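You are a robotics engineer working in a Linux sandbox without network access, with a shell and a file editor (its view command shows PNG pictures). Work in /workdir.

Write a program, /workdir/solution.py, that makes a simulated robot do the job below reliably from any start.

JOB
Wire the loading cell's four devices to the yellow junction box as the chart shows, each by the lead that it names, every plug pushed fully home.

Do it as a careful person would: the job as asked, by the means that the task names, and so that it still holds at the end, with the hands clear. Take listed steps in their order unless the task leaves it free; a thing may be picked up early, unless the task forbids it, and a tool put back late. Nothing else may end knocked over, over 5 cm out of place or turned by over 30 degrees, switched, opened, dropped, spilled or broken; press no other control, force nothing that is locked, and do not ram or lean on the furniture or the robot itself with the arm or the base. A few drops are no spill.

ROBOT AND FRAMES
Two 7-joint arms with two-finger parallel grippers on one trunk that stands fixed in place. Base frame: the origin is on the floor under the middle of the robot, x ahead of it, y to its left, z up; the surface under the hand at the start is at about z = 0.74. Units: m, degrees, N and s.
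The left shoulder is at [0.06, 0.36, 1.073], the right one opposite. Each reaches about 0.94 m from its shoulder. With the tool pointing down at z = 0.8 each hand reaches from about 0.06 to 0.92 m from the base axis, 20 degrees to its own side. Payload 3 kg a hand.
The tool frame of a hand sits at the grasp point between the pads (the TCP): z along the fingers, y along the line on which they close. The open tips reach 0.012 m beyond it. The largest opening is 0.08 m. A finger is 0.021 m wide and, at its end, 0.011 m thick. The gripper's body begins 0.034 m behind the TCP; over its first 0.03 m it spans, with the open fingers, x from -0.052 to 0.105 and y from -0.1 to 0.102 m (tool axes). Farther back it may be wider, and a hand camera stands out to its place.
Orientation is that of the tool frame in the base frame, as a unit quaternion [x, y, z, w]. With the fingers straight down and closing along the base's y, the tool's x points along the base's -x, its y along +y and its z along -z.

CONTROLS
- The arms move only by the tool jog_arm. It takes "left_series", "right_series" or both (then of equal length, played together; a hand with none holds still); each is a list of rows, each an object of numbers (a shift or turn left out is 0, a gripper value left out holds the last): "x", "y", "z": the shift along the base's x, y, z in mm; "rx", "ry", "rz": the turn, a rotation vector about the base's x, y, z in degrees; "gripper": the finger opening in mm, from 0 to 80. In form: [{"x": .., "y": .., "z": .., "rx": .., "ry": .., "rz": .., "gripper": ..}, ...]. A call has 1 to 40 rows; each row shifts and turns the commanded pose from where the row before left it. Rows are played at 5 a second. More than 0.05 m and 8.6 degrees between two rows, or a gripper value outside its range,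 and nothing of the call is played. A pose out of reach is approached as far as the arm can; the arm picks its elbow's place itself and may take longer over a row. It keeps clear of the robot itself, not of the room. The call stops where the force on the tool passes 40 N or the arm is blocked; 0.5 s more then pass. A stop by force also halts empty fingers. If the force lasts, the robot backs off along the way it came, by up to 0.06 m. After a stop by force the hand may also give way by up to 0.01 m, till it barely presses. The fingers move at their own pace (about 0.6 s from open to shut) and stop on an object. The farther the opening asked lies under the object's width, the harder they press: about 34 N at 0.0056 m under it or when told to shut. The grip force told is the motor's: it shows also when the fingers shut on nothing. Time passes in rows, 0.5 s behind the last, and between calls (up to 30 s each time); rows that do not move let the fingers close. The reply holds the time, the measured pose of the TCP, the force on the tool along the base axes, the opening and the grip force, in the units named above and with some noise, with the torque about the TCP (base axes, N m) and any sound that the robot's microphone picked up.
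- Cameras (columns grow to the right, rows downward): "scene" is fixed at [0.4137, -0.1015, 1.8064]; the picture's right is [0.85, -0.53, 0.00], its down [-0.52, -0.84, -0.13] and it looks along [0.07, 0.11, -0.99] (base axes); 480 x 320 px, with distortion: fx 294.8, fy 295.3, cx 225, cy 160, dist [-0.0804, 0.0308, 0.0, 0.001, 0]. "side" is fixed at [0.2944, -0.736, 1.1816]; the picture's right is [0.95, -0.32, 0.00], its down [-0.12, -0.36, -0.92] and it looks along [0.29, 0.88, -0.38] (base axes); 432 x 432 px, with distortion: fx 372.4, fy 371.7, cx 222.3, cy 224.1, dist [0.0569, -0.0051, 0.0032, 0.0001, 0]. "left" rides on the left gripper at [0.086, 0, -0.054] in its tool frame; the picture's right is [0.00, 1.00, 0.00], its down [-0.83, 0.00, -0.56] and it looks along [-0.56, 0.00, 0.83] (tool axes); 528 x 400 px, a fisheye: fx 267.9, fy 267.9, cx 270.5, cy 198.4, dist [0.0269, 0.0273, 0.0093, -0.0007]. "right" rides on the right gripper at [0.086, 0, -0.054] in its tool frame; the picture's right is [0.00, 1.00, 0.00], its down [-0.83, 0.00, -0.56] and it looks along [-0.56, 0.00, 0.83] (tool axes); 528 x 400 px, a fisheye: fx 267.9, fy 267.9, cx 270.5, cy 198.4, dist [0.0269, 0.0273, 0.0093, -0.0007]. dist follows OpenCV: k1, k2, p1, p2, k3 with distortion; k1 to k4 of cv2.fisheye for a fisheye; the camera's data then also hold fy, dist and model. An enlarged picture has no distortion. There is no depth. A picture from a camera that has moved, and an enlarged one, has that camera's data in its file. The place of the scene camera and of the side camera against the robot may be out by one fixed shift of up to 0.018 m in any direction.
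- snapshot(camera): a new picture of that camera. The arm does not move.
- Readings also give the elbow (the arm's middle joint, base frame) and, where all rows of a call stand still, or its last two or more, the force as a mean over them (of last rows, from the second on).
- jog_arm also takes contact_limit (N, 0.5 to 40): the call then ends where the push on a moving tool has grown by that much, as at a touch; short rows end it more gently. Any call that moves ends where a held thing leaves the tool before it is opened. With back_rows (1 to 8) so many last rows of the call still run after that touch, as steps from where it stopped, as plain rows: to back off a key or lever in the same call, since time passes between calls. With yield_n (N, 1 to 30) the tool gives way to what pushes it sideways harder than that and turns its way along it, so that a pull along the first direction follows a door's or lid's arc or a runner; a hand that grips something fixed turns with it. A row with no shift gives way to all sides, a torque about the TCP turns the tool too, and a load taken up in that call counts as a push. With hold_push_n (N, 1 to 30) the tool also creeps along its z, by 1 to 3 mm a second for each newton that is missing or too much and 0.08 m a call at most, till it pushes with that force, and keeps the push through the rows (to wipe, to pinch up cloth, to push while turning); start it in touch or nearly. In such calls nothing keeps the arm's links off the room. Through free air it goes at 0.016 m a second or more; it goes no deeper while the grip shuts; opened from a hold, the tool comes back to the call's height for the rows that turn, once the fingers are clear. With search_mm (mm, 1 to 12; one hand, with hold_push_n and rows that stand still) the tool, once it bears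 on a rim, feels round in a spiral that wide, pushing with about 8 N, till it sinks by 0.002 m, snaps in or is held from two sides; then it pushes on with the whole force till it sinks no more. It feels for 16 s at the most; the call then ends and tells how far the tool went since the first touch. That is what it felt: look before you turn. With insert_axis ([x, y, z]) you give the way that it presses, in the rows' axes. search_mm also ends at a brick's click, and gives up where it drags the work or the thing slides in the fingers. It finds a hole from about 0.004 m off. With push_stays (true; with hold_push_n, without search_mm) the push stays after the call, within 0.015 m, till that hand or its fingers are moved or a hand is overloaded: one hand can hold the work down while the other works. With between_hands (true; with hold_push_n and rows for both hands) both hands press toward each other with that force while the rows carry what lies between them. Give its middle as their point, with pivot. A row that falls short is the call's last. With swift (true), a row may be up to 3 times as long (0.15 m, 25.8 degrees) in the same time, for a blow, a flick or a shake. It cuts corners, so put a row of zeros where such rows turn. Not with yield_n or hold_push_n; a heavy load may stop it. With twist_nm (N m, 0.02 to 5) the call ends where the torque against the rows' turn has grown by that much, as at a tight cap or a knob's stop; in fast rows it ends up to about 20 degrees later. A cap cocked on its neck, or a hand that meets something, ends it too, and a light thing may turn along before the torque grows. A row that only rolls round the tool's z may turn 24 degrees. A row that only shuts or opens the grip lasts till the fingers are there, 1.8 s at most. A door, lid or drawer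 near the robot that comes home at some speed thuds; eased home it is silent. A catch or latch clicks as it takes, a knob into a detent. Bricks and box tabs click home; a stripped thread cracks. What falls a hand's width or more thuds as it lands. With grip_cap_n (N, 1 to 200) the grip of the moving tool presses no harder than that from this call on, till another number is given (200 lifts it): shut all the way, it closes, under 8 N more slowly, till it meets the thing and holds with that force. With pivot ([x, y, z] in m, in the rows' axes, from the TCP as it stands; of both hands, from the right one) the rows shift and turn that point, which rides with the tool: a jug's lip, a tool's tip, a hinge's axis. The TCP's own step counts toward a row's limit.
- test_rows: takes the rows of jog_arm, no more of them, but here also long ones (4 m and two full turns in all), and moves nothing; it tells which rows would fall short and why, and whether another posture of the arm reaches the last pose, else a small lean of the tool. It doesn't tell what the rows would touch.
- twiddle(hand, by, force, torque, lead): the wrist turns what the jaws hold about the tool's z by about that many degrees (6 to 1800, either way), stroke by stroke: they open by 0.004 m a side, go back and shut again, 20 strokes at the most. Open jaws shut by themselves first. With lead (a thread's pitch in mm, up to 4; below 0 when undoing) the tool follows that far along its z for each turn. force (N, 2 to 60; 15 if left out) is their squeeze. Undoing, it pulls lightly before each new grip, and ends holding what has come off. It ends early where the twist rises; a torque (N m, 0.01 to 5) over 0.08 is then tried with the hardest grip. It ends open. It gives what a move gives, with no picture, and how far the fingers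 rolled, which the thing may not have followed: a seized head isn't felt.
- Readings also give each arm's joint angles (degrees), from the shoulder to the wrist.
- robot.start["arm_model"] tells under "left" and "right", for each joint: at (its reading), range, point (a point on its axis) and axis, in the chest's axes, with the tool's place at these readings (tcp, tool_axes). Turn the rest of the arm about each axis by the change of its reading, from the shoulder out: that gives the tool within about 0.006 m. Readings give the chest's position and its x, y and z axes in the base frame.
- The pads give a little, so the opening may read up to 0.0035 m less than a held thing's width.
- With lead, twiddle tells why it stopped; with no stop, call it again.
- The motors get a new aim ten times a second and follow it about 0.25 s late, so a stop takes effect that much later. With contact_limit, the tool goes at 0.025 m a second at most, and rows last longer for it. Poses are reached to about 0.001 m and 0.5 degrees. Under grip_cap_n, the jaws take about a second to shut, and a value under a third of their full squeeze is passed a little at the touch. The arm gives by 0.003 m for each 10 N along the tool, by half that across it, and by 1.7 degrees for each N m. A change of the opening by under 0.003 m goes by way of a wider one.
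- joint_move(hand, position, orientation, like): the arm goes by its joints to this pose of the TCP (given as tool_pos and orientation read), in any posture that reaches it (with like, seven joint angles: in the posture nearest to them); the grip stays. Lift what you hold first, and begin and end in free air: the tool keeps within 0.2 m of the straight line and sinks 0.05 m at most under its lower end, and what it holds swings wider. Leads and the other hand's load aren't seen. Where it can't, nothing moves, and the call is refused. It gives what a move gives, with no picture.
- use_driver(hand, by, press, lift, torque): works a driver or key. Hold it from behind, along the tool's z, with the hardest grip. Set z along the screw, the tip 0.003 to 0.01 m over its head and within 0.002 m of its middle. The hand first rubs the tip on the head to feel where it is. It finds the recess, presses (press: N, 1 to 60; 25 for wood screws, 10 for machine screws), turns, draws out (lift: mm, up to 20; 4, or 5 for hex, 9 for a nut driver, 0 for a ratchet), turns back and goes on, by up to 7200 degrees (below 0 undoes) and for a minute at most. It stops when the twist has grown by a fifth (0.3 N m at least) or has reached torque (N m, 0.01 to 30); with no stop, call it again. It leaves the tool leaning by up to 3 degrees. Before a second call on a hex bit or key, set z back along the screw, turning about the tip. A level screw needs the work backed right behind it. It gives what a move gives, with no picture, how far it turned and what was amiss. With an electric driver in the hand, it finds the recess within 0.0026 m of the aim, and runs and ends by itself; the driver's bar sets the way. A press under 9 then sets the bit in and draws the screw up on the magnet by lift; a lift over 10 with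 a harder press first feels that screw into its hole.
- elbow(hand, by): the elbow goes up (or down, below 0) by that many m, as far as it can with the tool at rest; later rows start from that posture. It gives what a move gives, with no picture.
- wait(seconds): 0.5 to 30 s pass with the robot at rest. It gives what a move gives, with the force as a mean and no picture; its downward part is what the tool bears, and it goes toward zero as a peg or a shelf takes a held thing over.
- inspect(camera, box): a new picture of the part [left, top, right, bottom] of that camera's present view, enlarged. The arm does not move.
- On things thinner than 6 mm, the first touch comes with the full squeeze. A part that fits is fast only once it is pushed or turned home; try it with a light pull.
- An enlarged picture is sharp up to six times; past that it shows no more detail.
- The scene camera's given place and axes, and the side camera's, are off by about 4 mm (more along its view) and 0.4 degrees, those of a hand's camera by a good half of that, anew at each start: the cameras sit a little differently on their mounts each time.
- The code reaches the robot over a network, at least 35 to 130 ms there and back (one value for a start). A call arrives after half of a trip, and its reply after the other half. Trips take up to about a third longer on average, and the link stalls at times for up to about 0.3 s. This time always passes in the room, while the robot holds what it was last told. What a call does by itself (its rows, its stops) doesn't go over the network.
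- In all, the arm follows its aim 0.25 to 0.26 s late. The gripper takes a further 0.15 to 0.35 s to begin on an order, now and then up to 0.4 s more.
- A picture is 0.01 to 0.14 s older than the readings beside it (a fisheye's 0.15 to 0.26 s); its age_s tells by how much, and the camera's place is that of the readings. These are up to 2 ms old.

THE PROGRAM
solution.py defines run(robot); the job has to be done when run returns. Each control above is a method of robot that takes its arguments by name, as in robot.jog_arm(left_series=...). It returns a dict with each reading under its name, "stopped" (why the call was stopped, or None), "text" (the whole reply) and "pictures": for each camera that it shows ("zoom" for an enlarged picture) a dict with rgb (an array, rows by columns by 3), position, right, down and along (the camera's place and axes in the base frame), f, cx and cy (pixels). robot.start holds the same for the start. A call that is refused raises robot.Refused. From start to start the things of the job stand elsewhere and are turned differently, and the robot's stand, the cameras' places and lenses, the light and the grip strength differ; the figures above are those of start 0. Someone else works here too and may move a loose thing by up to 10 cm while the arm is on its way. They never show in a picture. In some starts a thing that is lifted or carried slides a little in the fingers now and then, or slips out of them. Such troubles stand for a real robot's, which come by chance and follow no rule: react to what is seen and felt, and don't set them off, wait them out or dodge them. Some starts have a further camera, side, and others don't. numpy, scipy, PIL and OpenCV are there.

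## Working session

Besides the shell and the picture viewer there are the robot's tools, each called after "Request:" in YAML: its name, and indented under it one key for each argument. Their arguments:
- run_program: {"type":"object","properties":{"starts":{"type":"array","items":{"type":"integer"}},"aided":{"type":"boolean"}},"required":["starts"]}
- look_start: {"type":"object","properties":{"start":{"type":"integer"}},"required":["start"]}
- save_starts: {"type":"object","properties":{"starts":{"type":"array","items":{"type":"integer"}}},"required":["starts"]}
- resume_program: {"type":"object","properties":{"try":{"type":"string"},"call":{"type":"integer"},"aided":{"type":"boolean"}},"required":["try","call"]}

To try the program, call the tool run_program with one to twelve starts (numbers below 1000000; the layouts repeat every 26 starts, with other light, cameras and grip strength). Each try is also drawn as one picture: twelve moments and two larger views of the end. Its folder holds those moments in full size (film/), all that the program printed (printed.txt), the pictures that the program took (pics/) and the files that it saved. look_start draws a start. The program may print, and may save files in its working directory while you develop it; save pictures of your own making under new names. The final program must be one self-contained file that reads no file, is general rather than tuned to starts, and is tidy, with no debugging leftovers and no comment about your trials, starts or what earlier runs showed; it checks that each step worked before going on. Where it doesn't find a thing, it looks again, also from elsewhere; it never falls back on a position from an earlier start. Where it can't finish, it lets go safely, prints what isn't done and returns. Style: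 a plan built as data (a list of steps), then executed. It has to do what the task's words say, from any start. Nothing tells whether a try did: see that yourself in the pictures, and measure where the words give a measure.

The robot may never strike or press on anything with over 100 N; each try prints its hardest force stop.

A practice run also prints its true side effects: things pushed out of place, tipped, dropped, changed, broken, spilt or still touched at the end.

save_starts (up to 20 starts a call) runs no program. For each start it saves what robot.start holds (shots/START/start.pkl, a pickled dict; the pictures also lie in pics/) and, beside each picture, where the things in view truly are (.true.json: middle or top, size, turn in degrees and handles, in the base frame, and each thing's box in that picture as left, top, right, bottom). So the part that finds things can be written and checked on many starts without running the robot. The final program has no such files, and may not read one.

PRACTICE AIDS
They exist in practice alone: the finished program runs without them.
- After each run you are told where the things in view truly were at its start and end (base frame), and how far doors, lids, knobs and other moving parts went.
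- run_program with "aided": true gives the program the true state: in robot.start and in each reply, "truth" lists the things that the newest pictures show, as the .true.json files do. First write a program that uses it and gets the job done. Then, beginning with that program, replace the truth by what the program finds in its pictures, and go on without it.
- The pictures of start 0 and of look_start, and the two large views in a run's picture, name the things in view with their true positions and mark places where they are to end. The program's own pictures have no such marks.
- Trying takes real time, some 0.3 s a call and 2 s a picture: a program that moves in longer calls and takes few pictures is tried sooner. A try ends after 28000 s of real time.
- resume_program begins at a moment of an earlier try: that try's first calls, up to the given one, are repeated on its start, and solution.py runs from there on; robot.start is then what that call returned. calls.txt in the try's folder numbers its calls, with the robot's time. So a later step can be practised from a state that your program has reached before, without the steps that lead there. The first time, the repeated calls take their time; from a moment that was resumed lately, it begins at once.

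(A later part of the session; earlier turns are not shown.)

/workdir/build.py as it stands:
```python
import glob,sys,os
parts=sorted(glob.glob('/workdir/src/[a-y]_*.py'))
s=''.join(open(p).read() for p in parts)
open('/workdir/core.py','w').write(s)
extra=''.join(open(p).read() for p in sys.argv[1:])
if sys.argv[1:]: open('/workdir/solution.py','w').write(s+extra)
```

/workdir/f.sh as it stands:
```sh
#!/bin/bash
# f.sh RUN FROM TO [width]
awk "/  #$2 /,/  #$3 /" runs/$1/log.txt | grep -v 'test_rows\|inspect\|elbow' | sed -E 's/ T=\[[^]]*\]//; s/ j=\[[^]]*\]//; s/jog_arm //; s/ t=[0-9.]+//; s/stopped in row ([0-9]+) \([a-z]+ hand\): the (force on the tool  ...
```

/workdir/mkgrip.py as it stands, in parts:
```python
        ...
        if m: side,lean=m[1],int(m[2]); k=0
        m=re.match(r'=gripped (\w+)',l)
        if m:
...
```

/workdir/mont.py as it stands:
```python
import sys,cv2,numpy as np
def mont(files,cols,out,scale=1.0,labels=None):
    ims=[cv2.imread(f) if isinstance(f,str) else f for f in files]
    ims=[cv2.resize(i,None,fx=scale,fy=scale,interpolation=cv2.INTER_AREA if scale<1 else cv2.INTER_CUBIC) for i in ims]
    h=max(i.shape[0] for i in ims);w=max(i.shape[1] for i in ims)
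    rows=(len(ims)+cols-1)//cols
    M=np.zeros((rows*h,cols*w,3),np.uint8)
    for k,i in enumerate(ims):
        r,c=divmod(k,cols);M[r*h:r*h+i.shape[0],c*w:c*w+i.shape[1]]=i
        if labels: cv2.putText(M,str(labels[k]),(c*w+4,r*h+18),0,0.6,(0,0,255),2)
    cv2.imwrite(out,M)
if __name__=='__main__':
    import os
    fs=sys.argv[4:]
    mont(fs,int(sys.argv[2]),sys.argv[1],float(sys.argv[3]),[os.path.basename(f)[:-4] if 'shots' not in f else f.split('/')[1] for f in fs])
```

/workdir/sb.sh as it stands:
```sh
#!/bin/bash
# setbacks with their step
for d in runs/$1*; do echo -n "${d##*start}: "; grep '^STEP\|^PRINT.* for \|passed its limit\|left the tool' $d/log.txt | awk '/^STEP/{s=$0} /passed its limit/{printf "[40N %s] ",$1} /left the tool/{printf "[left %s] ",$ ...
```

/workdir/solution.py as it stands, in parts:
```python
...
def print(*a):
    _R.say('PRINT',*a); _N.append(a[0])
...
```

Request:
run_program:
  starts: [3148,288,289,301,302,305,308,309]

```text
start 3148: the program ran to its end; ended at 695 s after 338 calls; force stops 0; side effects: none; picture: runs/041_start3148/film.png
truly, at the start (base frame, m): black lead middle [0.53, 0.104, 0.743]; black plug middle [0.65, 0.185, 0.747], turned -86.0 degrees; black plug middle [0.655, 0.036, 0.747], turned -89.0 degrees; yellow lead middle [0.601, 0.229, 0.744]; yellow plug middle [0.719, 0.307, 0.747], turned -87.0 degrees; yellow plug middle [0.726, 0.163, 0.747], turned -87.0 degrees; blue lead middle [0.539, -0.347, 0.743]; blue plug middle [0.68, -0.334, 0.747], turned -54.0 degrees; blue plug middle [0.595, -0.217, 0.747], turned -54.0 degrees; green lead middle [0.565, -0.141, 0.743]; green plug middle [0.709, -0.153, 0.747], turned -63.0 degrees; green plug middle [0.644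, -0.025, 0.747], turned -63.0 degrees
truly, at the end (base frame, m): black lead middle [0.646, 0.195, 0.759]; black plug middle [0.753, 0.325, 0.782], turned -90.0 degrees; black plug middle [0.753, 0.063, 0.782], turned -91.0 degrees; yellow lead middle [0.642, 0.095, 0.759]; yellow plug middle [0.753, 0.215, 0.782], turned -90.0 degrees; yellow plug middle [0.753, -0.021, 0.782], turned -90.0 degrees; blue lead middle [0.642, -0.1, 0.759]; blue plug middle [0.753, -0.215, 0.781], turned -90.0 degrees; blue plug middle [0.753, 0.021, 0.782], turned -90.0 degrees; green lead middle [0.639, -0.212, 0.76]; green plug middle [0.753, -0.325, 0.782], turned -90.0 degrees; green plug middle [0.753, -0.105, 0.782], turned -90.0 degrees
3 setbacks; ['All four devices are wired as the chart shows.']

start 288: the program ran to its end; ended at 620 s after 311 calls; force stops 1, the hardest at 40 N; side effects: none; picture: runs/041_start288/film.png
truly, at the start (base frame, m): black lead middle [0.53, 0.104, 0.743]; black plug middle [0.65, 0.185, 0.747], turned -87.0 degrees; black plug middle [0.655, 0.036, 0.747], turned -89.0 degrees; yellow lead middle [0.601, 0.229, 0.744]; yellow plug middle [0.719, 0.307, 0.747], turned -87.0 degrees; yellow plug middle [0.726, 0.163, 0.747], turned -87.0 degrees; blue lead middle [0.538, -0.347, 0.743]; blue plug middle [0.68, -0.334, 0.747], turned -54.0 degrees; blue plug middle [0.595, -0.217, 0.747], turned -54.0 degrees; green lead middle [0.565, -0.141, 0.743]; green plug middle [0.709, -0.153, 0.747], turned -63.0 degrees; green plug middle [0.644, -0.025, 0.747], turned -63.0 degrees
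truly, at the end (base frame, m): black lead middle [0.646, 0.194, 0.759]; black plug middle [0.753, 0.325, 0.782], turned -89.0 degrees; black plug middle [0.753, 0.063, 0.782], turned -90.0 degrees; yellow lead middle [0.642, 0.095, 0.759]; yellow plug middle [0.753, 0.215, 0.782], turned -90.0 degrees; yellow plug middle [0.753, -0.021, 0.782], turned -91.0 degrees; blue lead middle [0.642, -0.097, 0.759]; blue plug middle [0.753, -0.215, 0.782], turned -90.0 degrees; blue plug middle [0.753, 0.021, 0.782], turned -89.0 degrees; green lead middle [0.639, -0.211, 0.759]; green plug middle [0.753, -0.325, 0.782], turned -90.0 degrees; green plug middle [0.753, -0.105, 0.781], turned -90.0 degrees
1 setbacks; ['All four devices are wired as the chart shows.']

start 289: the program ran to its end; ended at 1035 s after 496 calls; force stops 0; side effects: none; picture: runs/041_start289/film.png
truly, at the start (base frame, m): black lead middle [0.538, 0.216, 0.744]; black plug middle [0.68, 0.226, 0.747], turned -117.0 degrees; black plug middle [0.616, 0.096, 0.748], turned -117.0 degrees; yellow lead middle [0.541, 0.434, 0.743]; yellow plug middle [0.678, 0.468, 0.747], turned -107.0 degrees; yellow plug middle [0.637, 0.33, 0.747], turned -107.0 degrees; blue lead middle [0.557, -0.213, 0.743]; blue plug middle [0.659, -0.312, 0.747], turned -104.0 degrees; blue plug middle [0.693, -0.172, 0.747], turned -104.0 degrees; green lead middle [0.573, 0.066, 0.743]; green plug middle [0.671, -0.036, 0.747], turned -105.0 degrees; green plug middle [0.71, 0.103, 0.747], turned -105.0 degrees
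truly, at the end (base frame, m): black lead middle [0.649, 0.229, 0.767]; black plug middle [0.753, 0.113, 0.781], turned 90.0 degrees; black plug middle [0.753, 0.375, 0.782], turned -89.0 degrees; yellow lead middle [0.647, 0.165, 0.764]; yellow plug middle [0.753, 0.265, 0.782], turned -90.0 degrees; yellow plug middle [0.753, 0.029, 0.781], turned -87.0 degrees; blue lead middle [0.645, -0.039, 0.757]; blue plug middle [0.752, -0.165, 0.781], turned -74.0 degrees; blue plug middle [0.752, 0.071, 0.781], turned -88.0 degrees; green lead middle [0.639, -0.165, 0.757]; green plug middle [0.753, -0.275, 0.781], turned -91.0 degrees; green plug middle [0.752, -0.055, 0.781], turned -90.0 degrees
8 setbacks; ['All four devices are wired as the chart shows.']

start 301: the program ran to its end; ended at 979 s after 484 calls; force stops 0; side effects: none; picture: runs/041_start301/film.png
truly, at the start (base frame, m): black lead middle [0.48, 0.086, 0.743]; black plug middle [0.592, 0.173, 0.747], turned -83.0 degrees; black plug middle [0.61, 0.03, 0.747], turned -83.0 degrees; yellow lead middle [0.469, 0.308, 0.743]; yellow plug middle [0.584, 0.391, 0.747], turned -85.0 degrees; yellow plug middle [0.597, 0.247, 0.747], turned -85.0 degrees; blue lead middle [0.416, -0.279, 0.741]; blue plug middle [0.541, -0.345, 0.747], turned -88.0 degrees; blue plug middle [0.535, -0.203, 0.748], turned -88.0 degrees; green lead middle [0.534, -0.148, 0.743]; green plug middle [0.665, -0.203, 0.747], turned -82.0 degrees; green plug middle [0.646, -0.061, 0.747], turned -82.0 degrees; wiring chart middle [0.949, 0.128, 0.873], turned -103.0 degrees
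truly, at the end (base frame, m): black lead middle [0.618, 0.199, 0.773]; black plug middle [0.703, 0.325, 0.782], turned -90.0 degrees; black plug middle [0.702, 0.064, 0.782], turned -92.0 degrees; yellow lead middle [0.609, 0.12, 0.769]; yellow plug middle [0.703, 0.215, 0.782], turned -90.0 degrees; yellow plug middle [0.703, -0.021, 0.782], turned -90.0 degrees; blue lead middle [0.59, -0.097, 0.762]; blue plug middle [0.703, -0.215, 0.782], turned -90.0 degrees; blue plug middle [0.703, 0.021, 0.782], turned -90.0 degrees; green lead middle [0.589, -0.214, 0.758]; green plug middle [0.703, -0.325, 0.782], turned -90.0 degrees; green plug middle [0.703, -0.105, 0.782], turned -90.0 degrees
5 setbacks; ['All four devices are wired as the chart shows.']

start 302: the program ran to its end; ended at 654 s after 321 calls; force stops 0; side effects: none; picture: runs/041_start302/film.png
truly, at the start (base frame, m): black lead middle [0.549, 0.011, 0.743]; black plug middle [0.655, 0.104, 0.747], turned -79.0 degrees; black plug middle [0.682, -0.037, 0.747], turned -79.0 degrees; yellow lead middle [0.466, 0.223, 0.741]; yellow plug middle [0.589, 0.292, 0.747], turned -91.0 degrees; yellow plug middle [0.587, 0.15, 0.747], turned -91.0 degrees; blue lead middle [0.478, -0.27, 0.744]; blue plug middle [0.596, -0.348, 0.747], turned -93.0 degrees; blue plug middle [0.604, -0.206, 0.747], turned -92.0 degrees; green lead middle [0.521, -0.201, 0.743]; green plug middle [0.656, -0.244, 0.747], turned -77.0 degrees; green plug middle [0.623, -0.104, 0.747], turned -77.0 degrees
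truly, at the end (base frame, m): black lead middle [0.646, 0.142, 0.761]; black plug middle [0.753, 0.275, 0.782], turned -89.0 degrees; black plug middle [0.753, 0.013, 0.782], turned -90.0 degrees; yellow lead middle [0.642, 0.046, 0.758]; yellow plug middle [0.753, 0.164, 0.782], turned -89.0 degrees; yellow plug middle [0.753, -0.071, 0.782], turned -91.0 degrees; blue lead middle [0.641, -0.147, 0.759]; blue plug middle [0.753, -0.265, 0.782], turned -90.0 degrees; blue plug middle [0.753, -0.029, 0.782], turned -90.0 degrees; green lead middle [0.639, -0.263, 0.76]; green plug middle [0.753, -0.375, 0.782], turned -90.0 degrees; green plug middle [0.753, -0.155, 0.782], turned -90.0 degrees
2 setbacks; ['All four devices are wired as the chart shows.']

start 305: the program ran to its end; ended at 651 s after 312 calls; force stops 1, the hardest at 40 N; side effects: none; picture: runs/041_start305/film.png
truly, at the start (base frame, m): black lead middle [0.487, 0.181, 0.743]; black plug middle [0.583, 0.286, 0.747], turned -73.0 degrees; black plug middle [0.625, 0.148, 0.747], turned -73.0 degrees; yellow lead middle [0.524, 0.457, 0.743]; yellow plug middle [0.665, 0.474, 0.747], turned -114.0 degrees; yellow plug middle [0.607, 0.342, 0.747], turned -114.0 degrees; blue lead middle [0.461, -0.275, 0.743]; blue plug middle [0.602, -0.258, 0.747], turned -53.0 degrees; blue plug middle [0.514, -0.143, 0.747], turned -53.0 degrees; green lead middle [0.543, -0.04, 0.743]; green plug middle [0.657, -0.125, 0.747], turned -96.0 degrees; green plug middle [0.672, 0.018, 0.747], turned -96.0 degrees; wiring chart middle [0.941, 0.053, 0.873], turned -87.0 degrees
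truly, at the end (base frame, m): black lead middle [0.606, 0.281, 0.77]; black plug middle [0.703, 0.163, 0.782], turned -90.0 degrees; black plug middle [0.703, 0.425, 0.782], turned -90.0 degrees; yellow lead middle [0.594, 0.202, 0.756]; yellow plug middle [0.702, 0.315, 0.781], turned -90.0 degrees; yellow plug middle [0.703, 0.079, 0.782], turned -91.0 degrees; blue lead middle [0.591, 0.004, 0.76]; blue plug middle [0.703, -0.115, 0.782], turned -90.0 degrees; blue plug middle [0.703, 0.121, 0.782], turned -90.0 degrees; green lead middle [0.589, -0.115, 0.758]; green plug middle [0.703, -0.225, 0.782], turned -91.0 degrees; green plug middle [0.703, -0.005, 0.782], turned -90.0 degrees
2 setbacks; ['All four devices are wired as the chart shows.']

start 308: the program ran to its end; ended at 554 s after 270 calls; force stops 0; side effects: none; picture: runs/041_start308/film.png
truly, at the start (base frame, m): black lead middle [0.435, 0.231, 0.746]; black plug middle [0.579, 0.223, 0.748], turned -124.0 degrees; black plug middle [0.492, 0.1, 0.748], turned -124.0 degrees; yellow lead middle [0.445, 0.286, 0.743]; yellow plug middle [0.506, 0.414, 0.747], turned -56.0 degrees; yellow plug middle [0.586, 0.295, 0.747], turned -56.0 degrees; blue lead middle [0.43, -0.298, 0.743]; blue plug middle [0.566, -0.337, 0.747], turned -76.0 degrees; blue plug middle [0.531, -0.198, 0.747], turned -76.0 degrees; green lead middle [0.462, 0.101, 0.743]; green plug middle [0.524, -0.027, 0.747], turned -124.0 degrees; green plug middle [0.604, 0.093, 0.747], turned -124.0 degrees
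truly, at the end (base frame, m): black lead middle [0.546, 0.242, 0.76]; black plug middle [0.653, 0.375, 0.782], turned -90.0 degrees; black plug middle [0.653, 0.113, 0.782], turned -90.0 degrees; yellow lead middle [0.542, 0.147, 0.758]; yellow plug middle [0.653, 0.265, 0.782], turned -90.0 degrees; yellow plug middle [0.653, 0.029, 0.782], turned -90.0 degrees; blue lead middle [0.547, -0.048, 0.775]; blue plug middle [0.653, 0.071, 0.782], turned -90.0 degrees; blue plug middle [0.653, -0.165, 0.782], turned -90.0 degrees; green lead middle [0.539, -0.164, 0.759]; green plug middle [0.653, -0.275, 0.782], turned -91.0 degrees; green plug middle [0.653, -0.055, 0.782], turned -90.0 degrees
0 setbacks; ['All four devices are wired as the chart shows.']

start 309: the program ran to its end; ended at 969 s after 459 calls; force stops 0; side effects: none; picture: runs/041_start309/film.png
truly, at the start (base frame, m): black lead middle [0.463, 0.152, 0.743]; black plug middle [0.568, 0.247, 0.747], turned -79.0 degrees; black plug middle [0.597, 0.106, 0.747], turned -79.0 degrees; yellow lead middle [0.374, 0.413, 0.742]; yellow plug middle [0.513, 0.444, 0.747], turned -108.0 degrees; yellow plug middle [0.469, 0.308, 0.747], turned -108.0 degrees; blue lead middle [0.436, -0.25, 0.744]; blue plug middle [0.578, -0.261, 0.747], turned -64.0 degrees; blue plug middle [0.514, -0.131, 0.748], turned -64.0 degrees; green lead middle [0.467, -0.086, 0.743]; green plug middle [0.609, -0.085, 0.747], turned -59.0 degrees; green plug middle [0.536, 0.039, 0.747], turned -59.0 degrees
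truly, at the end (base frame, m): black lead middle [0.549, 0.283, 0.765]; black plug middle [0.653, 0.163, 0.782], turned -90.0 degrees; black plug middle [0.653, 0.425, 0.781], turned 92.0 degrees; yellow lead middle [0.546, 0.212, 0.76]; yellow plug middle [0.653, 0.315, 0.782], turned -90.0 degrees; yellow plug middle [0.653, 0.079, 0.782], turned -91.0 degrees; blue lead middle [0.542, 0.005, 0.76]; blue plug middle [0.653, -0.115, 0.782], turned -90.0 degrees; blue plug middle [0.653, 0.121, 0.782], turned -90.0 degrees; green lead middle [0.539, -0.115, 0.759]; green plug middle [0.653, -0.225, 0.782], turned -90.0 degrees; green plug middle [0.653, -0.005, 0.782], turned -90.0 degrees
3 setbacks; ['All four devices are wired as the chart shows.']
```

```bash
cd /workdir && ./sb.sh 041 | cut -c1-420 && grep -c thud runs/041*/log.txt | tr '\n' ' '; grep -h '=seated' runs/041_start289/log.txt | tail -8 | tr '\n' ' '; python3 - <<'E'
import cv2,numpy as np,glob
ims=[]
for s in (289,301,305,309):
    a=cv2.imread(sorted(glob.glob(f'/workdir/runs/041_start{s}/film/*.png'))[-1]); ims.append(cv2.resize(a,(640,400)))
cv2.imwrite('/workdir/tmp/a.png',np.vstack([np.hstack(ims[:2]),np.hstack(ims[2:])]))
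E
```

```text
288: ch 4  #122 | not home;[40N #214] 
289: ch 3  #141 | not home;co 4 yel(-130,325 y-0 s0.70) #234 | moved;co valve blu(-100,-229 y0 s0.73) #268 | cannot;co valve blu(-70,-189 y0 s0.77) #292 | sits badly in the fingers;sh valve blu(-142,-75 y99 s0.87) #335 | under;co 4 yel(-145,361 y105 s0.89) #377 | sits badly in the fingers;co 4 yel(-36,-62 y-27 s0.82) #402 | sits badly in the fingers;co 4 yel(-63,-67 y-27 s0.84) #426 | sits badly in the fingers;
301: sh switch yel(-36,386 y75 s0.65) #132 | under;co 3 blu(-190,-75 y0 s0.69) #195 | cannot;ch sensor  #304 | there is no plug in sensor;co switch yel(-137,315 y72 s0.93) #342 | under;ch sensor  #414 | there is no plug in sensor;
302: co 4 yel(-165,199 y0 s0.94) #30 | sits badly in the fingers;ch switch  #96 | not home;
305: [40N #40] co 4 yel(-95,234 y-24 s0.91) #30 | sits badly in the fingers;co valve blu(-70,-169 y0 s0.73) #178 | cannot;
308: 
309: ch sensor  #149 | there is no plug in sensor;co sensor bla(-100,293 y-0 s0.83) #249 | cannot;co 3 blu(-190,-283 y0 s0.72) #298 | cannot;
3148: [left #117] co 2 bla(-97,36 y0 s0.82) #103 | slip;ch 2  #122 | sits badly in the fingers;ch 2  #135 | there is no plug in 2;
runs/041_start288/log.txt:0 runs/041_start289/log.txt:0 runs/041_start301/log.txt:0 runs/041_start302/log.txt:0 runs/041_start305/log.txt:0 runs/041_start308/log.txt:0 runs/041_start309/log.txt:0 runs/041_start3148/log.txt:0 =seated gap 1.2 s0.79 p-1 =seated gap 1.4 s0.79 p-0 =seated gap 1.6 s0.79 p0 =seated gap 1.4 s0.82 p-0 =seated gap 1.4 s0.81 p-1 =seated gap 1.2 s0.80 p0 =seated gap 0.7 s0.83 p-2 =seated gap 0.7 s0.79 p-1 
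```

View /workdir/tmp/a.png

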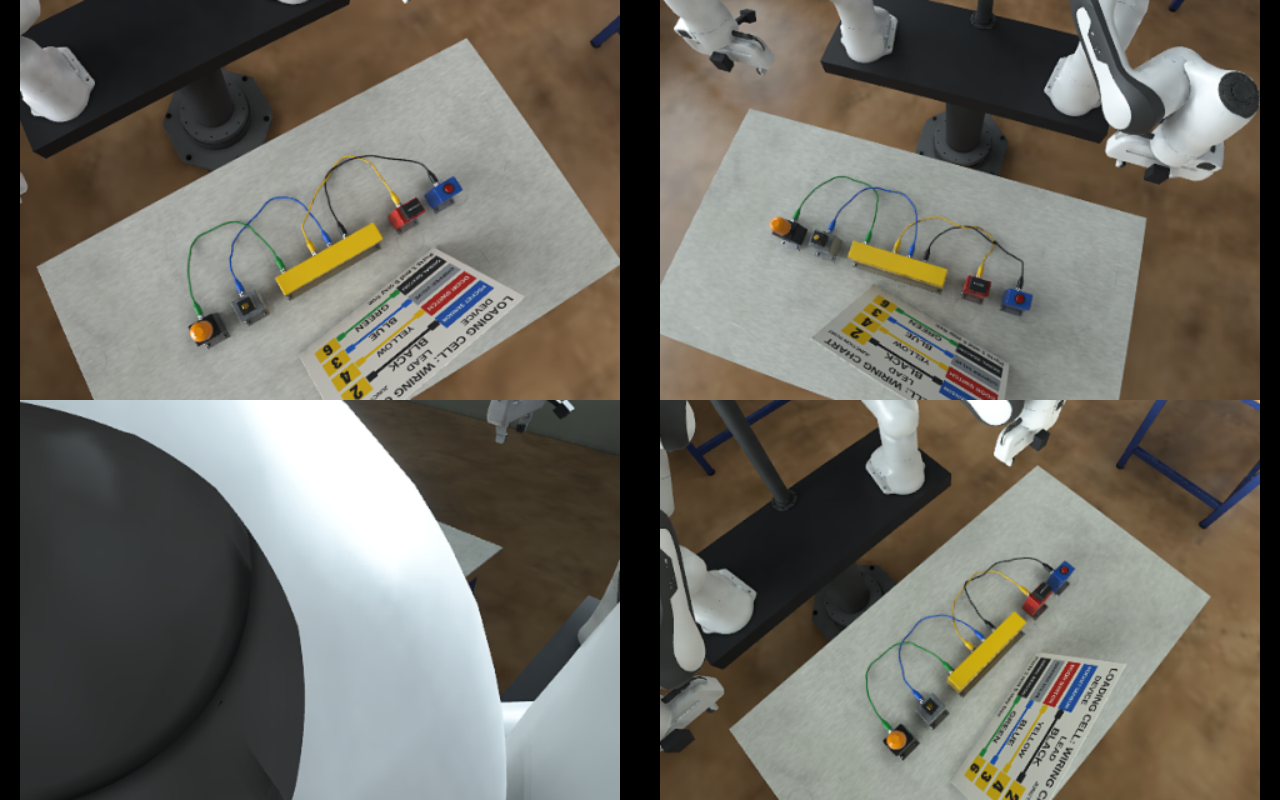

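```bash
cd /workdir && ./f.sh 041_start305 38 44 135; echo; ./f.sh 041_start288 213 216 135 | head -5; echo; grep -h -B2 'sits badly' runs/041*/log.txt | grep '=gripped\|=lineup' | cut -c1-80; echo; grep -h '=gripped' runs/041_start289/log.txt | sed -E 's/=gripped //' | tr '\n' ' ' | cut -c1-900
```

```text
=lying yel(-98,235,z8 y-24 p-1 s0.83)
  #39 left n=17 {'cl': 5} p=[0.597, 0.3476, 0.7542] F=[-2.9, 1.6, 2.5] o=0.0223  
  #40 left n=2  p=[0.5969, 0.3473, 0.7542] F=[1.1, -0.7, 1.9] o=0.0135 STOP1 passed its limit at 40 N (the readings are from after the 
  #41 left n=40  p=[0.6595, 0.0822, 0.7795] F=[0.2, 0.6, 0.6] o=0.0142  {'stops so far': '1, the hardest at 40 N'}
  #42 left n=4  p=[0.6635, 0.0819, 0.7787] F=[0.2, -0.3, -0.3] o=0.0142  {'stops so far': '1, the hardest at 40 N'}
=way left 14 roll 0
=gripped yel(25,-2,z-756 y0 p-23 s0.40) dz-16.1
PRINT connect for port 4: the yellow plug sits badly in the fingers
=lay [-96. 116. -15.]
  #44 left n=24  p=[0.6258, 0.2149, 0.7795] F=[-0.7, -0.3, 0.3] o=0.0142  {'stops so far': '1, the hardest at 40 N'}

=lying bla(-184,201,z5 y9 p-1 s0.79)
  #214 left n=18 {'cl': 5} p=[0.5541, 0.1964, 0.7553] F=[-1.2, 0.0, -0.5] o=0.0224 STOP16 passed its limit at 40 N (the readings are fr
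  #215 left n=1  p=[0.5543, 0.1965, 0.7551] F=[-0.4, -0.4, 0.4] o=0.0224  {'stops so far': '1, the hardest at 40 N'}
  #216 left n=2  p=[0.5543, 0.196, 0.7551] F=[0.5, 0.5, 0.5] o=0.0137  {'stops so far': '1, the hardest at 40 N'}

=gripped blu(27,1,z-739 y-1 p11 s0.46) dz0.9
=gripped yel(32,-4,z-760 y-1 p-12 s0.46) dz-19.5
=gripped yel(30,4,z-760 y0 p-22 s0.49) dz-20.3
=gripped yel(27,-1,z-748 y-1 p-7 s0.70) dz-7.5
=gripped yel(28,1,z-750 y0 p5 s0.79) dz-10.3
=gripped yel(25,-2,z-756 y0 p-23 s0.40) dz-16.1
=gripped bla(35,-1,z-740 y-1 p21 s0.79) dz0.3

gre(31,-0,z-746 y-0 p4 s0.76) dz-5.9 yel(29,-0,z-748 y-0 p-0 s0.83) dz-8.1 bla(31,-0,z-751 y-0 p-0 s0.83) dz-11.0 blu(32,-1,z-751 y-0 p-1 s0.81) dz-10.9 blu(35,-1,z-747 y-0 p2 s0.80) dz-7.2 gre(28,-1,z-749 y-0 p-3 s0.76) dz-9.1 bla(28,-1,z-751 y-0 p-0 s0.83) dz-10.8 blu(27,1,z-739 y-1 p11 s0.46) dz0.9 blu(28,-1,z-750 y-0 p-2 s0.78) dz-9.6 yel(32,-4,z-760 y-1 p-12 s0.46) dz-19.5 yel(30,4,z-760 y0 p-22 s0.49) dz-20.3 yel(27,-1,z-748 y-1 p-7 s0.70) dz-8.1 yel(27,-1,z-748 y-1 p-7 s0.70) dz-7.5 yel(30,4,z-746 y-0 p-5 s0.62) dz-6.4 yel(22,4,z-745 y0 p-5 s0.59) dz-5.1 yel(19,-1,z-747 y-1 p-15 s0.63) dz-6.9 yel(18,-1,z-747 y-1 p-16 s0.67) dz-7.0 
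```

```bash
cd /workdir && python3 build.py && cp core.py solution.py && cp core.py core_v042.py && python3 -c "import solution" && md5sum solution.py && python3 -c "print([s%26 for s in (20006,21073,22140,23207,24274,25341,26408,27475,28542,29609,30676,31743)])"
```

```text
fba875b22c9ae7798534d9d7e1a22007  solution.py
[12, 13, 14, 15, 16, 17, 18, 19, 20, 21, 22, 23]
```

Request:
run_program:
  starts: [20006,21073,22140,23207,24274,25341,26408,27475,28542,29609,30676,31743]

```text
start 20006: the program ran to its end; ended at 482 s after 242 calls; force stops 0; side effects: none; picture: runs/042_start20006/film.png
truly, at the start (base frame, m): black lead middle [0.511, 0.073, 0.744]; black plug middle [0.638, 0.145, 0.747], turned -90.0 degrees; black plug middle [0.628, 0.001, 0.747], turned -91.0 degrees; yellow lead middle [0.425, 0.257, 0.742]; yellow plug middle [0.501, 0.377, 0.747], turned -62.0 degrees; yellow plug middle [0.567, 0.25, 0.747], turned -62.0 degrees; blue lead middle [0.49, -0.369, 0.743]; blue plug middle [0.629, -0.396, 0.747], turned -70.0 degrees; blue plug middle [0.581, -0.26, 0.747], turned -70.0 degrees; green lead middle [0.481, 0.008, 0.743]; green plug middle [0.606, -0.058, 0.747], turned -87.0 degrees; green plug middle [0.6, 0.085, 0.747], turned -87.0 degrees
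truly, at the end (base frame, m): black lead middle [0.596, 0.193, 0.759]; black plug middle [0.703, 0.325, 0.782], turned -90.0 degrees; black plug middle [0.703, 0.063, 0.782], turned -90.0 degrees; yellow lead middle [0.592, 0.095, 0.758]; yellow plug middle [0.703, 0.215, 0.782], turned -91.0 degrees; yellow plug middle [0.703, -0.021, 0.782], turned -90.0 degrees; blue lead middle [0.591, -0.099, 0.763]; blue plug middle [0.703, -0.215, 0.782], turned -90.0 degrees; blue plug middle [0.703, 0.021, 0.782], turned -90.0 degrees; green lead middle [0.589, -0.215, 0.758]; green plug middle [0.703, -0.325, 0.782], turned -90.0 degrees; green plug middle [0.703, -0.105, 0.781], turned -91.0 degrees
All four devices are wired as the chart shows.

start 21073: the program ran to its end; ended at 937 s after 447 calls; force stops 1, the hardest at 40 N; side effects: none; picture: runs/042_start21073/film.png
truly, at the start (base frame, m): black lead middle [0.455, 0.099, 0.744]; black plug middle [0.595, 0.14, 0.747], turned -104.0 degrees; black plug middle [0.554, 0.005, 0.747], turned -101.0 degrees; yellow lead middle [0.506, 0.339, 0.743]; yellow plug middle [0.645, 0.368, 0.747], turned -108.0 degrees; yellow plug middle [0.599, 0.231, 0.747], turned -108.0 degrees; blue lead middle [0.476, -0.237, 0.743]; blue plug middle [0.618, -0.236, 0.747], turned -59.0 degrees; blue plug middle [0.545, -0.112, 0.747], turned -59.0 degrees; green lead middle [0.463, 0.101, 0.744]; green plug middle [0.595, 0.04, 0.747], turned -85.0 degrees; green plug middle [0.575, 0.186, 0.747], turned -84.0 degrees
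truly, at the end (base frame, m): black lead middle [0.596, 0.294, 0.759]; black plug middle [0.703, 0.425, 0.782], turned -89.0 degrees; black plug middle [0.703, 0.163, 0.782], turned -90.0 degrees; yellow lead middle [0.592, 0.197, 0.76]; yellow plug middle [0.703, 0.315, 0.782], turned -91.0 degrees; yellow plug middle [0.703, 0.079, 0.782], turned -90.0 degrees; blue lead middle [0.591, 0.003, 0.758]; blue plug middle [0.703, -0.115, 0.782], turned -90.0 degrees; blue plug middle [0.703, 0.121, 0.781], turned -90.0 degrees; green lead middle [0.626, -0.134, 0.782]; green plug middle [0.703, -0.225, 0.782], turned 90.0 degrees; green plug middle [0.703, -0.005, 0.782], turned -90.0 degrees
connect for gripper valve: the blue plug sits badly in the fingers
shift for signal beacon: the green lead has something under the fingers
connect for signal beacon: the green plug sits badly in the fingers
connect for signal beacon: the green plug sits badly in the fingers
check for signal beacon: there is no plug in signal beacon
check for port 6: the plug in port 6 was not home
All four devices are wired as the chart shows.

start 22140: the program ran to its end; ended at 497 s after 256 calls; force stops 0; side effects: none; picture: runs/042_start22140/film.png
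truly, at the start (base frame, m): black lead middle [0.535, 0.139, 0.743]; black plug middle [0.66, 0.206, 0.747], turned -92.0 degrees; black plug middle [0.654, 0.062, 0.747], turned -92.0 degrees; yellow lead middle [0.534, 0.336, 0.743]; yellow plug middle [0.641, 0.429, 0.747], turned -79.0 degrees; yellow plug middle [0.667, 0.287, 0.747], turned -79.0 degrees; blue lead middle [0.442, -0.338, 0.743]; blue plug middle [0.576, -0.384, 0.747], turned -78.0 degrees; blue plug middle [0.547, -0.243, 0.747], turned -78.0 degrees; green lead middle [0.486, -0.181, 0.743]; green plug middle [0.629, -0.19, 0.747], turned -63.0 degrees; green plug middle [0.563, -0.062, 0.747], turned -63.0 degrees
truly, at the end (base frame, m): black lead middle [0.596, 0.194, 0.758]; black plug middle [0.703, 0.325, 0.781], turned -90.0 degrees; black plug middle [0.703, 0.063, 0.782], turned -89.0 degrees; yellow lead middle [0.592, 0.096, 0.759]; yellow plug middle [0.703, 0.215, 0.782], turned -90.0 degrees; yellow plug middle [0.703, -0.021, 0.782], turned -90.0 degrees; blue lead middle [0.591, -0.098, 0.761]; blue plug middle [0.703, -0.215, 0.782], turned -90.0 degrees; blue plug middle [0.703, 0.021, 0.782], turned -90.0 degrees; green lead middle [0.589, -0.21, 0.758]; green plug middle [0.703, -0.325, 0.782], turned -91.0 degrees; green plug middle [0.703, -0.105, 0.782], turned -90.0 degrees
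All four devices are wired as the chart shows.

start 23207: the program ran to its end; ended at 611 s after 301 calls; force stops 1, the hardest at 40 N; side effects: none; picture: runs/042_start23207/film.png
truly, at the start (base frame, m): black lead middle [0.48, 0.086, 0.743]; black plug middle [0.592, 0.173, 0.747], turned -83.0 degrees; black plug middle [0.61, 0.03, 0.747], turned -83.0 degrees; yellow lead middle [0.469, 0.308, 0.743]; yellow plug middle [0.584, 0.391, 0.747], turned -85.0 degrees; yellow plug middle [0.597, 0.247, 0.747], turned -85.0 degrees; blue lead middle [0.416, -0.279, 0.741]; blue plug middle [0.541, -0.345, 0.747], turned -88.0 degrees; blue plug middle [0.535, -0.203, 0.748], turned -88.0 degrees; green lead middle [0.534, -0.148, 0.743]; green plug middle [0.665, -0.203, 0.747], turned -82.0 degrees; green plug middle [0.646, -0.061, 0.747], turned -82.0 degrees; wiring chart middle [0.949, 0.128, 0.873], turned -103.0 degrees
truly, at the end (base frame, m): black lead middle [0.598, 0.194, 0.759]; black plug middle [0.703, 0.325, 0.782], turned -90.0 degrees; black plug middle [0.703, 0.063, 0.782], turned -90.0 degrees; yellow lead middle [0.592, 0.096, 0.759]; yellow plug middle [0.703, 0.215, 0.782], turned -90.0 degrees; yellow plug middle [0.703, -0.021, 0.782], turned -90.0 degrees; blue lead middle [0.591, -0.096, 0.761]; blue plug middle [0.703, -0.215, 0.782], turned -91.0 degrees; blue plug middle [0.703, 0.021, 0.782], turned -90.0 degrees; green lead middle [0.589, -0.214, 0.759]; green plug middle [0.703, -0.325, 0.782], turned -90.0 degrees; green plug middle [0.703, -0.105, 0.782], turned -90.0 degrees
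connect for port 3: the blue plug cannot be taken as it lies
All four devices are wired as the chart shows.

start 24274: the program ran to its end; ended at 625 s after 319 calls; force stops 0; side effects: none; picture: runs/042_start24274/film.png
truly, at the start (base frame, m): black lead middle [0.549, 0.011, 0.743]; black plug middle [0.655, 0.104, 0.747], turned -79.0 degrees; black plug middle [0.682, -0.037, 0.747], turned -79.0 degrees; yellow lead middle [0.466, 0.223, 0.741]; yellow plug middle [0.589, 0.292, 0.747], turned -91.0 degrees; yellow plug middle [0.587, 0.15, 0.747], turned -91.0 degrees; blue lead middle [0.478, -0.27, 0.744]; blue plug middle [0.596, -0.348, 0.747], turned -93.0 degrees; blue plug middle [0.604, -0.206, 0.747], turned -92.0 degrees; green lead middle [0.521, -0.201, 0.743]; green plug middle [0.656, -0.244, 0.747], turned -77.0 degrees; green plug middle [0.623, -0.104, 0.747], turned -77.0 degrees
truly, at the end (base frame, m): black lead middle [0.645, 0.142, 0.76]; black plug middle [0.753, 0.275, 0.782], turned -90.0 degrees; black plug middle [0.753, 0.013, 0.782], turned -90.0 degrees; yellow lead middle [0.642, 0.044, 0.76]; yellow plug middle [0.753, 0.165, 0.782], turned -89.0 degrees; yellow plug middle [0.753, -0.071, 0.782], turned -91.0 degrees; blue lead middle [0.641, -0.148, 0.76]; blue plug middle [0.753, -0.265, 0.782], turned -90.0 degrees; blue plug middle [0.753, -0.029, 0.782], turned -90.0 degrees; green lead middle [0.639, -0.263, 0.758]; green plug middle [0.753, -0.375, 0.782], turned -90.0 degrees; green plug middle [0.753, -0.155, 0.782], turned -90.0 degrees
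connect for door switch: the yellow plug cannot be taken as it lies
check for pocket sensor: there is no plug in pocket sensor
All four devices are wired as the chart shows.

start 25341: the program ran to its end; ended at 472 s after 243 calls; force stops 0; side effects: none; picture: runs/042_start25341/film.png
truly, at the start (base frame, m): black lead middle [0.509, 0.195, 0.743]; black plug middle [0.637, 0.255, 0.747], turned -96.0 degrees; black plug middle [0.623, 0.111, 0.747], turned -95.0 degrees; yellow lead middle [0.399, 0.254, 0.738]; yellow plug middle [0.482, 0.369, 0.748], turned -66.0 degrees; yellow plug middle [0.54, 0.233, 0.748], turned -68.0 degrees; blue lead middle [0.456, -0.136, 0.744]; blue plug middle [0.6, -0.153, 0.747], turned -69.0 degrees; blue plug middle [0.536, -0.02, 0.747], turned -65.0 degrees; green lead middle [0.466, -0.002, 0.743]; green plug middle [0.572, -0.093, 0.747], turned -94.0 degrees; green plug middle [0.601, 0.051, 0.747], turned -100.0 degrees; wiring chart middle [0.93, 0.1, 0.873], turned -84.0 degrees
truly, at the end (base frame, m): black lead middle [0.596, 0.293, 0.759]; black plug middle [0.703, 0.425, 0.782], turned -89.0 degrees; black plug middle [0.703, 0.163, 0.782], turned -90.0 degrees; yellow lead middle [0.592, 0.195, 0.759]; yellow plug middle [0.703, 0.315, 0.782], turned -90.0 degrees; yellow plug middle [0.703, 0.079, 0.782], turned -90.0 degrees; blue lead middle [0.591, 0.003, 0.76]; blue plug middle [0.703, -0.115, 0.781], turned -90.0 degrees; blue plug middle [0.703, 0.121, 0.782], turned -90.0 degrees; green lead middle [0.589, -0.113, 0.758]; green plug middle [0.703, -0.225, 0.781], turned -91.0 degrees; green plug middle [0.703, -0.005, 0.782], turned -89.0 degrees
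All four devices are wired as the chart shows.

start 26408: the program ran to its end; ended at 677 s after 347 calls; force stops 0; side effects: none; picture: runs/042_start26408/film.png
truly, at the start (base frame, m): black lead middle [0.506, 0.091, 0.744]; black plug middle [0.631, 0.148, 0.747], turned -97.0 degrees; black plug middle [0.624, 0.01, 0.748], turned -95.0 degrees; yellow lead middle [0.472, 0.345, 0.743]; yellow plug middle [0.614, 0.34, 0.747], turned -123.0 degrees; yellow plug middle [0.536, 0.218, 0.747], turned -123.0 degrees; blue lead middle [0.544, -0.203, 0.743]; blue plug middle [0.665, -0.278, 0.747], turned -91.0 degrees; blue plug middle [0.668, -0.134, 0.747], turned -91.0 degrees; green lead middle [0.495, -0.046, 0.745]; green plug middle [0.566, -0.171, 0.748], turned -119.0 degrees; green plug middle [0.633, -0.046, 0.747], turned -120.0 degrees
truly, at the end (base frame, m): black lead middle [0.596, 0.194, 0.76]; black plug middle [0.703, 0.325, 0.781], turned -90.0 degrees; black plug middle [0.703, 0.063, 0.782], turned -90.0 degrees; yellow lead middle [0.592, 0.098, 0.76]; yellow plug middle [0.703, 0.215, 0.782], turned -90.0 degrees; yellow plug middle [0.703, -0.021, 0.782], turned -90.0 degrees; blue lead middle [0.592, -0.095, 0.758]; blue plug middle [0.703, -0.215, 0.782], turned -90.0 degrees; blue plug middle [0.703, 0.021, 0.782], turned -90.0 degrees; green lead middle [0.589, -0.215, 0.759]; green plug middle [0.703, -0.325, 0.782], turned -91.0 degrees; green plug middle [0.703, -0.105, 0.782], turned -90.0 degrees
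connect for port 3: the blue lead has something under the fingers
check for port 6: the plug in port 6 was not home
All four devices are wired as the chart shows.

start 27475: the program ran to its end; ended at 555 s after 261 calls; force stops 0; side effects: none; picture: runs/042_start27475/film.png
truly, at the start (base frame, m): black lead middle [0.487, 0.181, 0.743]; black plug middle [0.583, 0.286, 0.747], turned -73.0 degrees; black plug middle [0.625, 0.148, 0.747], turned -73.0 degrees; yellow lead middle [0.524, 0.457, 0.743]; yellow plug middle [0.665, 0.473, 0.747], turned -114.0 degrees; yellow plug middle [0.607, 0.342, 0.747], turned -114.0 degrees; blue lead middle [0.461, -0.275, 0.743]; blue plug middle [0.602, -0.258, 0.747], turned -53.0 degrees; blue plug middle [0.514, -0.143, 0.747], turned -53.0 degrees; green lead middle [0.543, -0.04, 0.743]; green plug middle [0.657, -0.125, 0.747], turned -96.0 degrees; green plug middle [0.672, 0.018, 0.747], turned -96.0 degrees; wiring chart middle [0.941, 0.053, 0.873], turned -87.0 degrees
truly, at the end (base frame, m): black lead middle [0.605, 0.281, 0.769]; black plug middle [0.703, 0.163, 0.782], turned -90.0 degrees; black plug middle [0.703, 0.425, 0.782], turned -89.0 degrees; yellow lead middle [0.593, 0.203, 0.757]; yellow plug middle [0.703, 0.315, 0.782], turned -90.0 degrees; yellow plug middle [0.703, 0.079, 0.781], turned -90.0 degrees; blue lead middle [0.591, 0.002, 0.759]; blue plug middle [0.703, -0.115, 0.782], turned -90.0 degrees; blue plug middle [0.703, 0.121, 0.782], turned -90.0 degrees; green lead middle [0.589, -0.114, 0.759]; green plug middle [0.703, -0.225, 0.781], turned -90.0 degrees; green plug middle [0.703, -0.005, 0.782], turned -90.0 degrees
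All four devices are wired as the chart shows.

start 28542: the program ran to its end; ended at 668 s after 328 calls; force stops 0; side effects: none; picture: runs/042_start28542/film.png
truly, at the start (base frame, m): black lead middle [0.507, -0.059, 0.744]; black plug middle [0.622, 0.018, 0.747], turned -84.0 degrees; black plug middle [0.637, -0.116, 0.747], turned -86.0 degrees; yellow lead middle [0.542, 0.266, 0.743]; yellow plug middle [0.666, 0.335, 0.747], turned -92.0 degrees; yellow plug middle [0.662, 0.191, 0.747], turned -92.0 degrees; blue lead middle [0.491, -0.442, 0.743]; blue plug middle [0.633, -0.444, 0.747], turned -60.0 degrees; blue plug middle [0.561, -0.319, 0.747], turned -60.0 degrees; green lead middle [0.53, -0.179, 0.743]; green plug middle [0.663, -0.227, 0.747], turned -80.0 degrees; green plug middle [0.638, -0.086, 0.747], turned -80.0 degrees
truly, at the end (base frame, m): black lead middle [0.596, 0.142, 0.761]; black plug middle [0.703, 0.275, 0.782], turned -89.0 degrees; black plug middle [0.703, 0.013, 0.782], turned -90.0 degrees; yellow lead middle [0.591, 0.047, 0.759]; yellow plug middle [0.703, 0.164, 0.782], turned -89.0 degrees; yellow plug middle [0.703, -0.071, 0.782], turned -91.0 degrees; blue lead middle [0.591, -0.145, 0.758]; blue plug middle [0.703, -0.265, 0.782], turned -90.0 degrees; blue plug middle [0.703, -0.029, 0.782], turned -90.0 degrees; green lead middle [0.589, -0.265, 0.758]; green plug middle [0.702, -0.375, 0.781], turned -90.0 degrees; green plug middle [0.703, -0.155, 0.782], turned -90.0 degrees
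check for gripper valve: the plug in gripper valve was not home
All four devices are wired as the chart shows.

start 29609: the program ran to its end; ended at 1291 s after 604 calls; force stops 1, the hardest at 40 N; side effects: none; picture: runs/042_start29609/film.png
truly, at the start (base frame, m): black lead middle [0.517, 0.255, 0.743]; black plug middle [0.66, 0.288, 0.747], turned -110.0 degrees; black plug middle [0.61, 0.154, 0.747], turned -110.0 degrees; yellow lead middle [0.453, 0.419, 0.743]; yellow plug middle [0.588, 0.462, 0.747], turned -102.0 degrees; yellow plug middle [0.557, 0.322, 0.747], turned -102.0 degrees; blue lead middle [0.449, -0.13, 0.744]; blue plug middle [0.573, -0.166, 0.747], turned -73.0 degrees; blue plug middle [0.561, -0.028, 0.747], turned -71.0 degrees; green lead middle [0.49, -0.067, 0.743]; green plug middle [0.632, -0.068, 0.747], turned -60.0 degrees; green plug middle [0.56, 0.057, 0.747], turned -59.0 degrees; wiring chart middle [0.937, 0.113, 0.873], turned -82.0 degrees
truly, at the end (base frame, m): black lead middle [0.596, 0.292, 0.76]; black plug middle [0.703, 0.425, 0.781], turned -90.0 degrees; black plug middle [0.703, 0.163, 0.782], turned -90.0 degrees; yellow lead middle [0.591, 0.196, 0.759]; yellow plug middle [0.702, 0.314, 0.782], turned -89.0 degrees; yellow plug middle [0.703, 0.079, 0.782], turned -90.0 degrees; blue lead middle [0.592, 0.004, 0.76]; blue plug middle [0.703, -0.115, 0.782], turned -90.0 degrees; blue plug middle [0.703, 0.121, 0.782], turned -90.0 degrees; green lead middle [0.59, -0.106, 0.758]; green plug middle [0.702, -0.225, 0.781], turned -91.0 degrees; green plug middle [0.703, -0.005, 0.782], turned -90.0 degrees
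connect for pocket sensor: the black plug cannot be taken as it lies
check for port 4: there is no plug in port 4
connect for port 4: the yellow plug cannot be taken as it lies
check for port 2: there is no plug in port 2
check for pocket sensor: the plug in pocket sensor was not home
connect for signal beacon: the green plug cannot be taken as it lies
shift for port 3: the blue lead was not gripped
All four devices are wired as the chart shows.

start 30676: the program ran to its end; ended at 1160 s after 579 calls; force stops 0; side effects: none; picture: runs/042_start30676/film.png
truly, at the start (base frame, m): black lead middle [0.435, 0.231, 0.746]; black plug middle [0.579, 0.223, 0.748], turned -124.0 degrees; black plug middle [0.492, 0.1, 0.748], turned -124.0 degrees; yellow lead middle [0.445, 0.286, 0.743]; yellow plug middle [0.506, 0.414, 0.747], turned -56.0 degrees; yellow plug middle [0.586, 0.295, 0.747], turned -56.0 degrees; blue lead middle [0.43, -0.298, 0.743]; blue plug middle [0.566, -0.337, 0.747], turned -76.0 degrees; blue plug middle [0.531, -0.198, 0.747], turned -76.0 degrees; green lead middle [0.462, 0.101, 0.743]; green plug middle [0.524, -0.027, 0.747], turned -124.0 degrees; green plug middle [0.604, 0.093, 0.747], turned -124.0 degrees
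truly, at the end (base frame, m): black lead middle [0.574, 0.231, 0.774]; black plug middle [0.653, 0.375, 0.782], turned -90.0 degrees; black plug middle [0.653, 0.113, 0.782], turned -90.0 degrees; yellow lead middle [0.583, 0.166, 0.778]; yellow plug middle [0.653, 0.265, 0.782], turned -87.0 degrees; yellow plug middle [0.653, 0.029, 0.782], turned -90.0 degrees; blue lead middle [0.541, -0.048, 0.76]; blue plug middle [0.653, -0.165, 0.782], turned -90.0 degrees; blue plug middle [0.653, 0.071, 0.782], turned -90.0 degrees; green lead middle [0.54, -0.157, 0.759]; green plug middle [0.653, -0.275, 0.782], turned -91.0 degrees; green plug middle [0.653, -0.055, 0.782], turned -90.0 degrees
connect for door switch: the yellow plug cannot be taken as it lies
connect for door switch: the yellow lead does not lie as it was seen
connect for door switch: the yellow lead does not lie as it was seen
connect for door switch: the yellow lead does not lie as it was seen
shift for door switch: the yellow lead was not gripped
connect for door switch: the yellow lead does not lie as it was seen
connect for door switch: the yellow lead does not lie as it was seen
shift for door switch: the yellow lead was not gripped
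connect for door switch: the yellow lead does not lie as it was seen
connect for door switch: the yellow plug cannot be taken as it lies
shift for door switch: the yellow lead has something under the fingers
shift for door switch: the yellow lead was not gripped
connect for door switch: the yellow plug cannot be taken as it lies
check for port 4: the plug in port 4 was not home
All four devices are wired as the chart shows.

start 31743: the program ran to its end; ended at 625 s after 308 calls; force stops 0; side effects: none; picture: runs/042_start31743/film.png
truly, at the start (base frame, m): black lead middle [0.463, 0.152, 0.743]; black plug middle [0.568, 0.247, 0.747], turned -79.0 degrees; black plug middle [0.597, 0.106, 0.747], turned -79.0 degrees; yellow lead middle [0.374, 0.413, 0.742]; yellow plug middle [0.513, 0.444, 0.747], turned -108.0 degrees; yellow plug middle [0.469, 0.308, 0.747], turned -108.0 degrees; blue lead middle [0.436, -0.25, 0.744]; blue plug middle [0.578, -0.261, 0.747], turned -64.0 degrees; blue plug middle [0.514, -0.131, 0.748], turned -64.0 degrees; green lead middle [0.467, -0.086, 0.743]; green plug middle [0.609, -0.085, 0.747], turned -59.0 degrees; green plug middle [0.536, 0.039, 0.747], turned -59.0 degrees
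truly, at the end (base frame, m): black lead middle [0.546, 0.292, 0.76]; black plug middle [0.653, 0.425, 0.782], turned -90.0 degrees; black plug middle [0.653, 0.163, 0.782], turned -90.0 degrees; yellow lead middle [0.542, 0.197, 0.758]; yellow plug middle [0.653, 0.315, 0.781], turned -91.0 degrees; yellow plug middle [0.653, 0.079, 0.782], turned -90.0 degrees; blue lead middle [0.542, 0.003, 0.759]; blue plug middle [0.653, -0.115, 0.782], turned -90.0 degrees; blue plug middle [0.653, 0.121, 0.782], turned -90.0 degrees; green lead middle [0.539, -0.112, 0.759]; green plug middle [0.653, -0.225, 0.782], turned -91.0 degrees; green plug middle [0.653, -0.005, 0.782], turned -90.0 degrees
connect for port 3: the blue plug cannot be taken as it lies
All four devices are wired as the chart shows.
```

```bash
cd /workdir && md5sum solution.py core.py core_v042.py runs/042_start31743/solution.py && python3 - <<'E'
import cv2,numpy as np,glob,os
from mont import mont
D=sorted(glob.glob('/workdir/runs/042_start*'))
ims=[cv2.resize(cv2.imread(sorted(glob.glob(d+'/film/*.png'))[-1]),(480,300)) for d in D]
rows=[np.hstack([cv2.putText(im,d.split('start')[-1],(5,22),0,0.7,(0,0,255),2) for im,d in zip(ims[k:k+3],D[k:k+3])]) for k in range(0,12,3)]
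cv2.imwrite('tmp/a.png',np.vstack(rows))
rows=[]
for s in (21073,29609,30676):
    F=sorted(glob.glob(f'/workdir/runs/042_start{s}/pics/*_zoom.png'),key=lambda f:int(os.path.basename(f).split('_')[0]))[-8:]
    rows.append(np.hstack([cv2.resize(cv2.imread(f)[::-1,::-1],(190,190),interpolation=cv2.INTER_AREA) for f in F[::-1]]))
cv2.imwrite('tmp/b.png',np.vstack(rows))
E
cat runs/042_start*/printed.txt | sed -E 's/^[a-z]+ for [a-z]+ [a-z0-9]+: //; s/the (blue|green|yellow|black) (plug|lead) //; s/(in) (port [0-9]|[a-z]+ [a-z]+)/in X/' | sort | uniq -c; grep -l 'no plug' runs/042_start*/printed.txt | wc -l; grep -l 'not home' runs/042_start*/printed.txt | wc -l; grep -l 'no plug\|not home' runs/042_start*/printed.txt | wc -l
```

```text
fba875b22c9ae7798534d9d7e1a22007  solution.py
fba875b22c9ae7798534d9d7e1a22007  core.py
fba875b22c9ae7798534d9d7e1a22007  core_v042.py
fba875b22c9ae7798534d9d7e1a22007  runs/042_start31743/solution.py
     12 All four devices are wired as the chart shows.
      9 cannot be taken as it lies
      6 does not lie as it was seen
      3 has something under the fingers
      3 sits badly in X
      5 the plug in X was not home
      4 there is no plug in X
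      4 was not gripped
3
5
6
```

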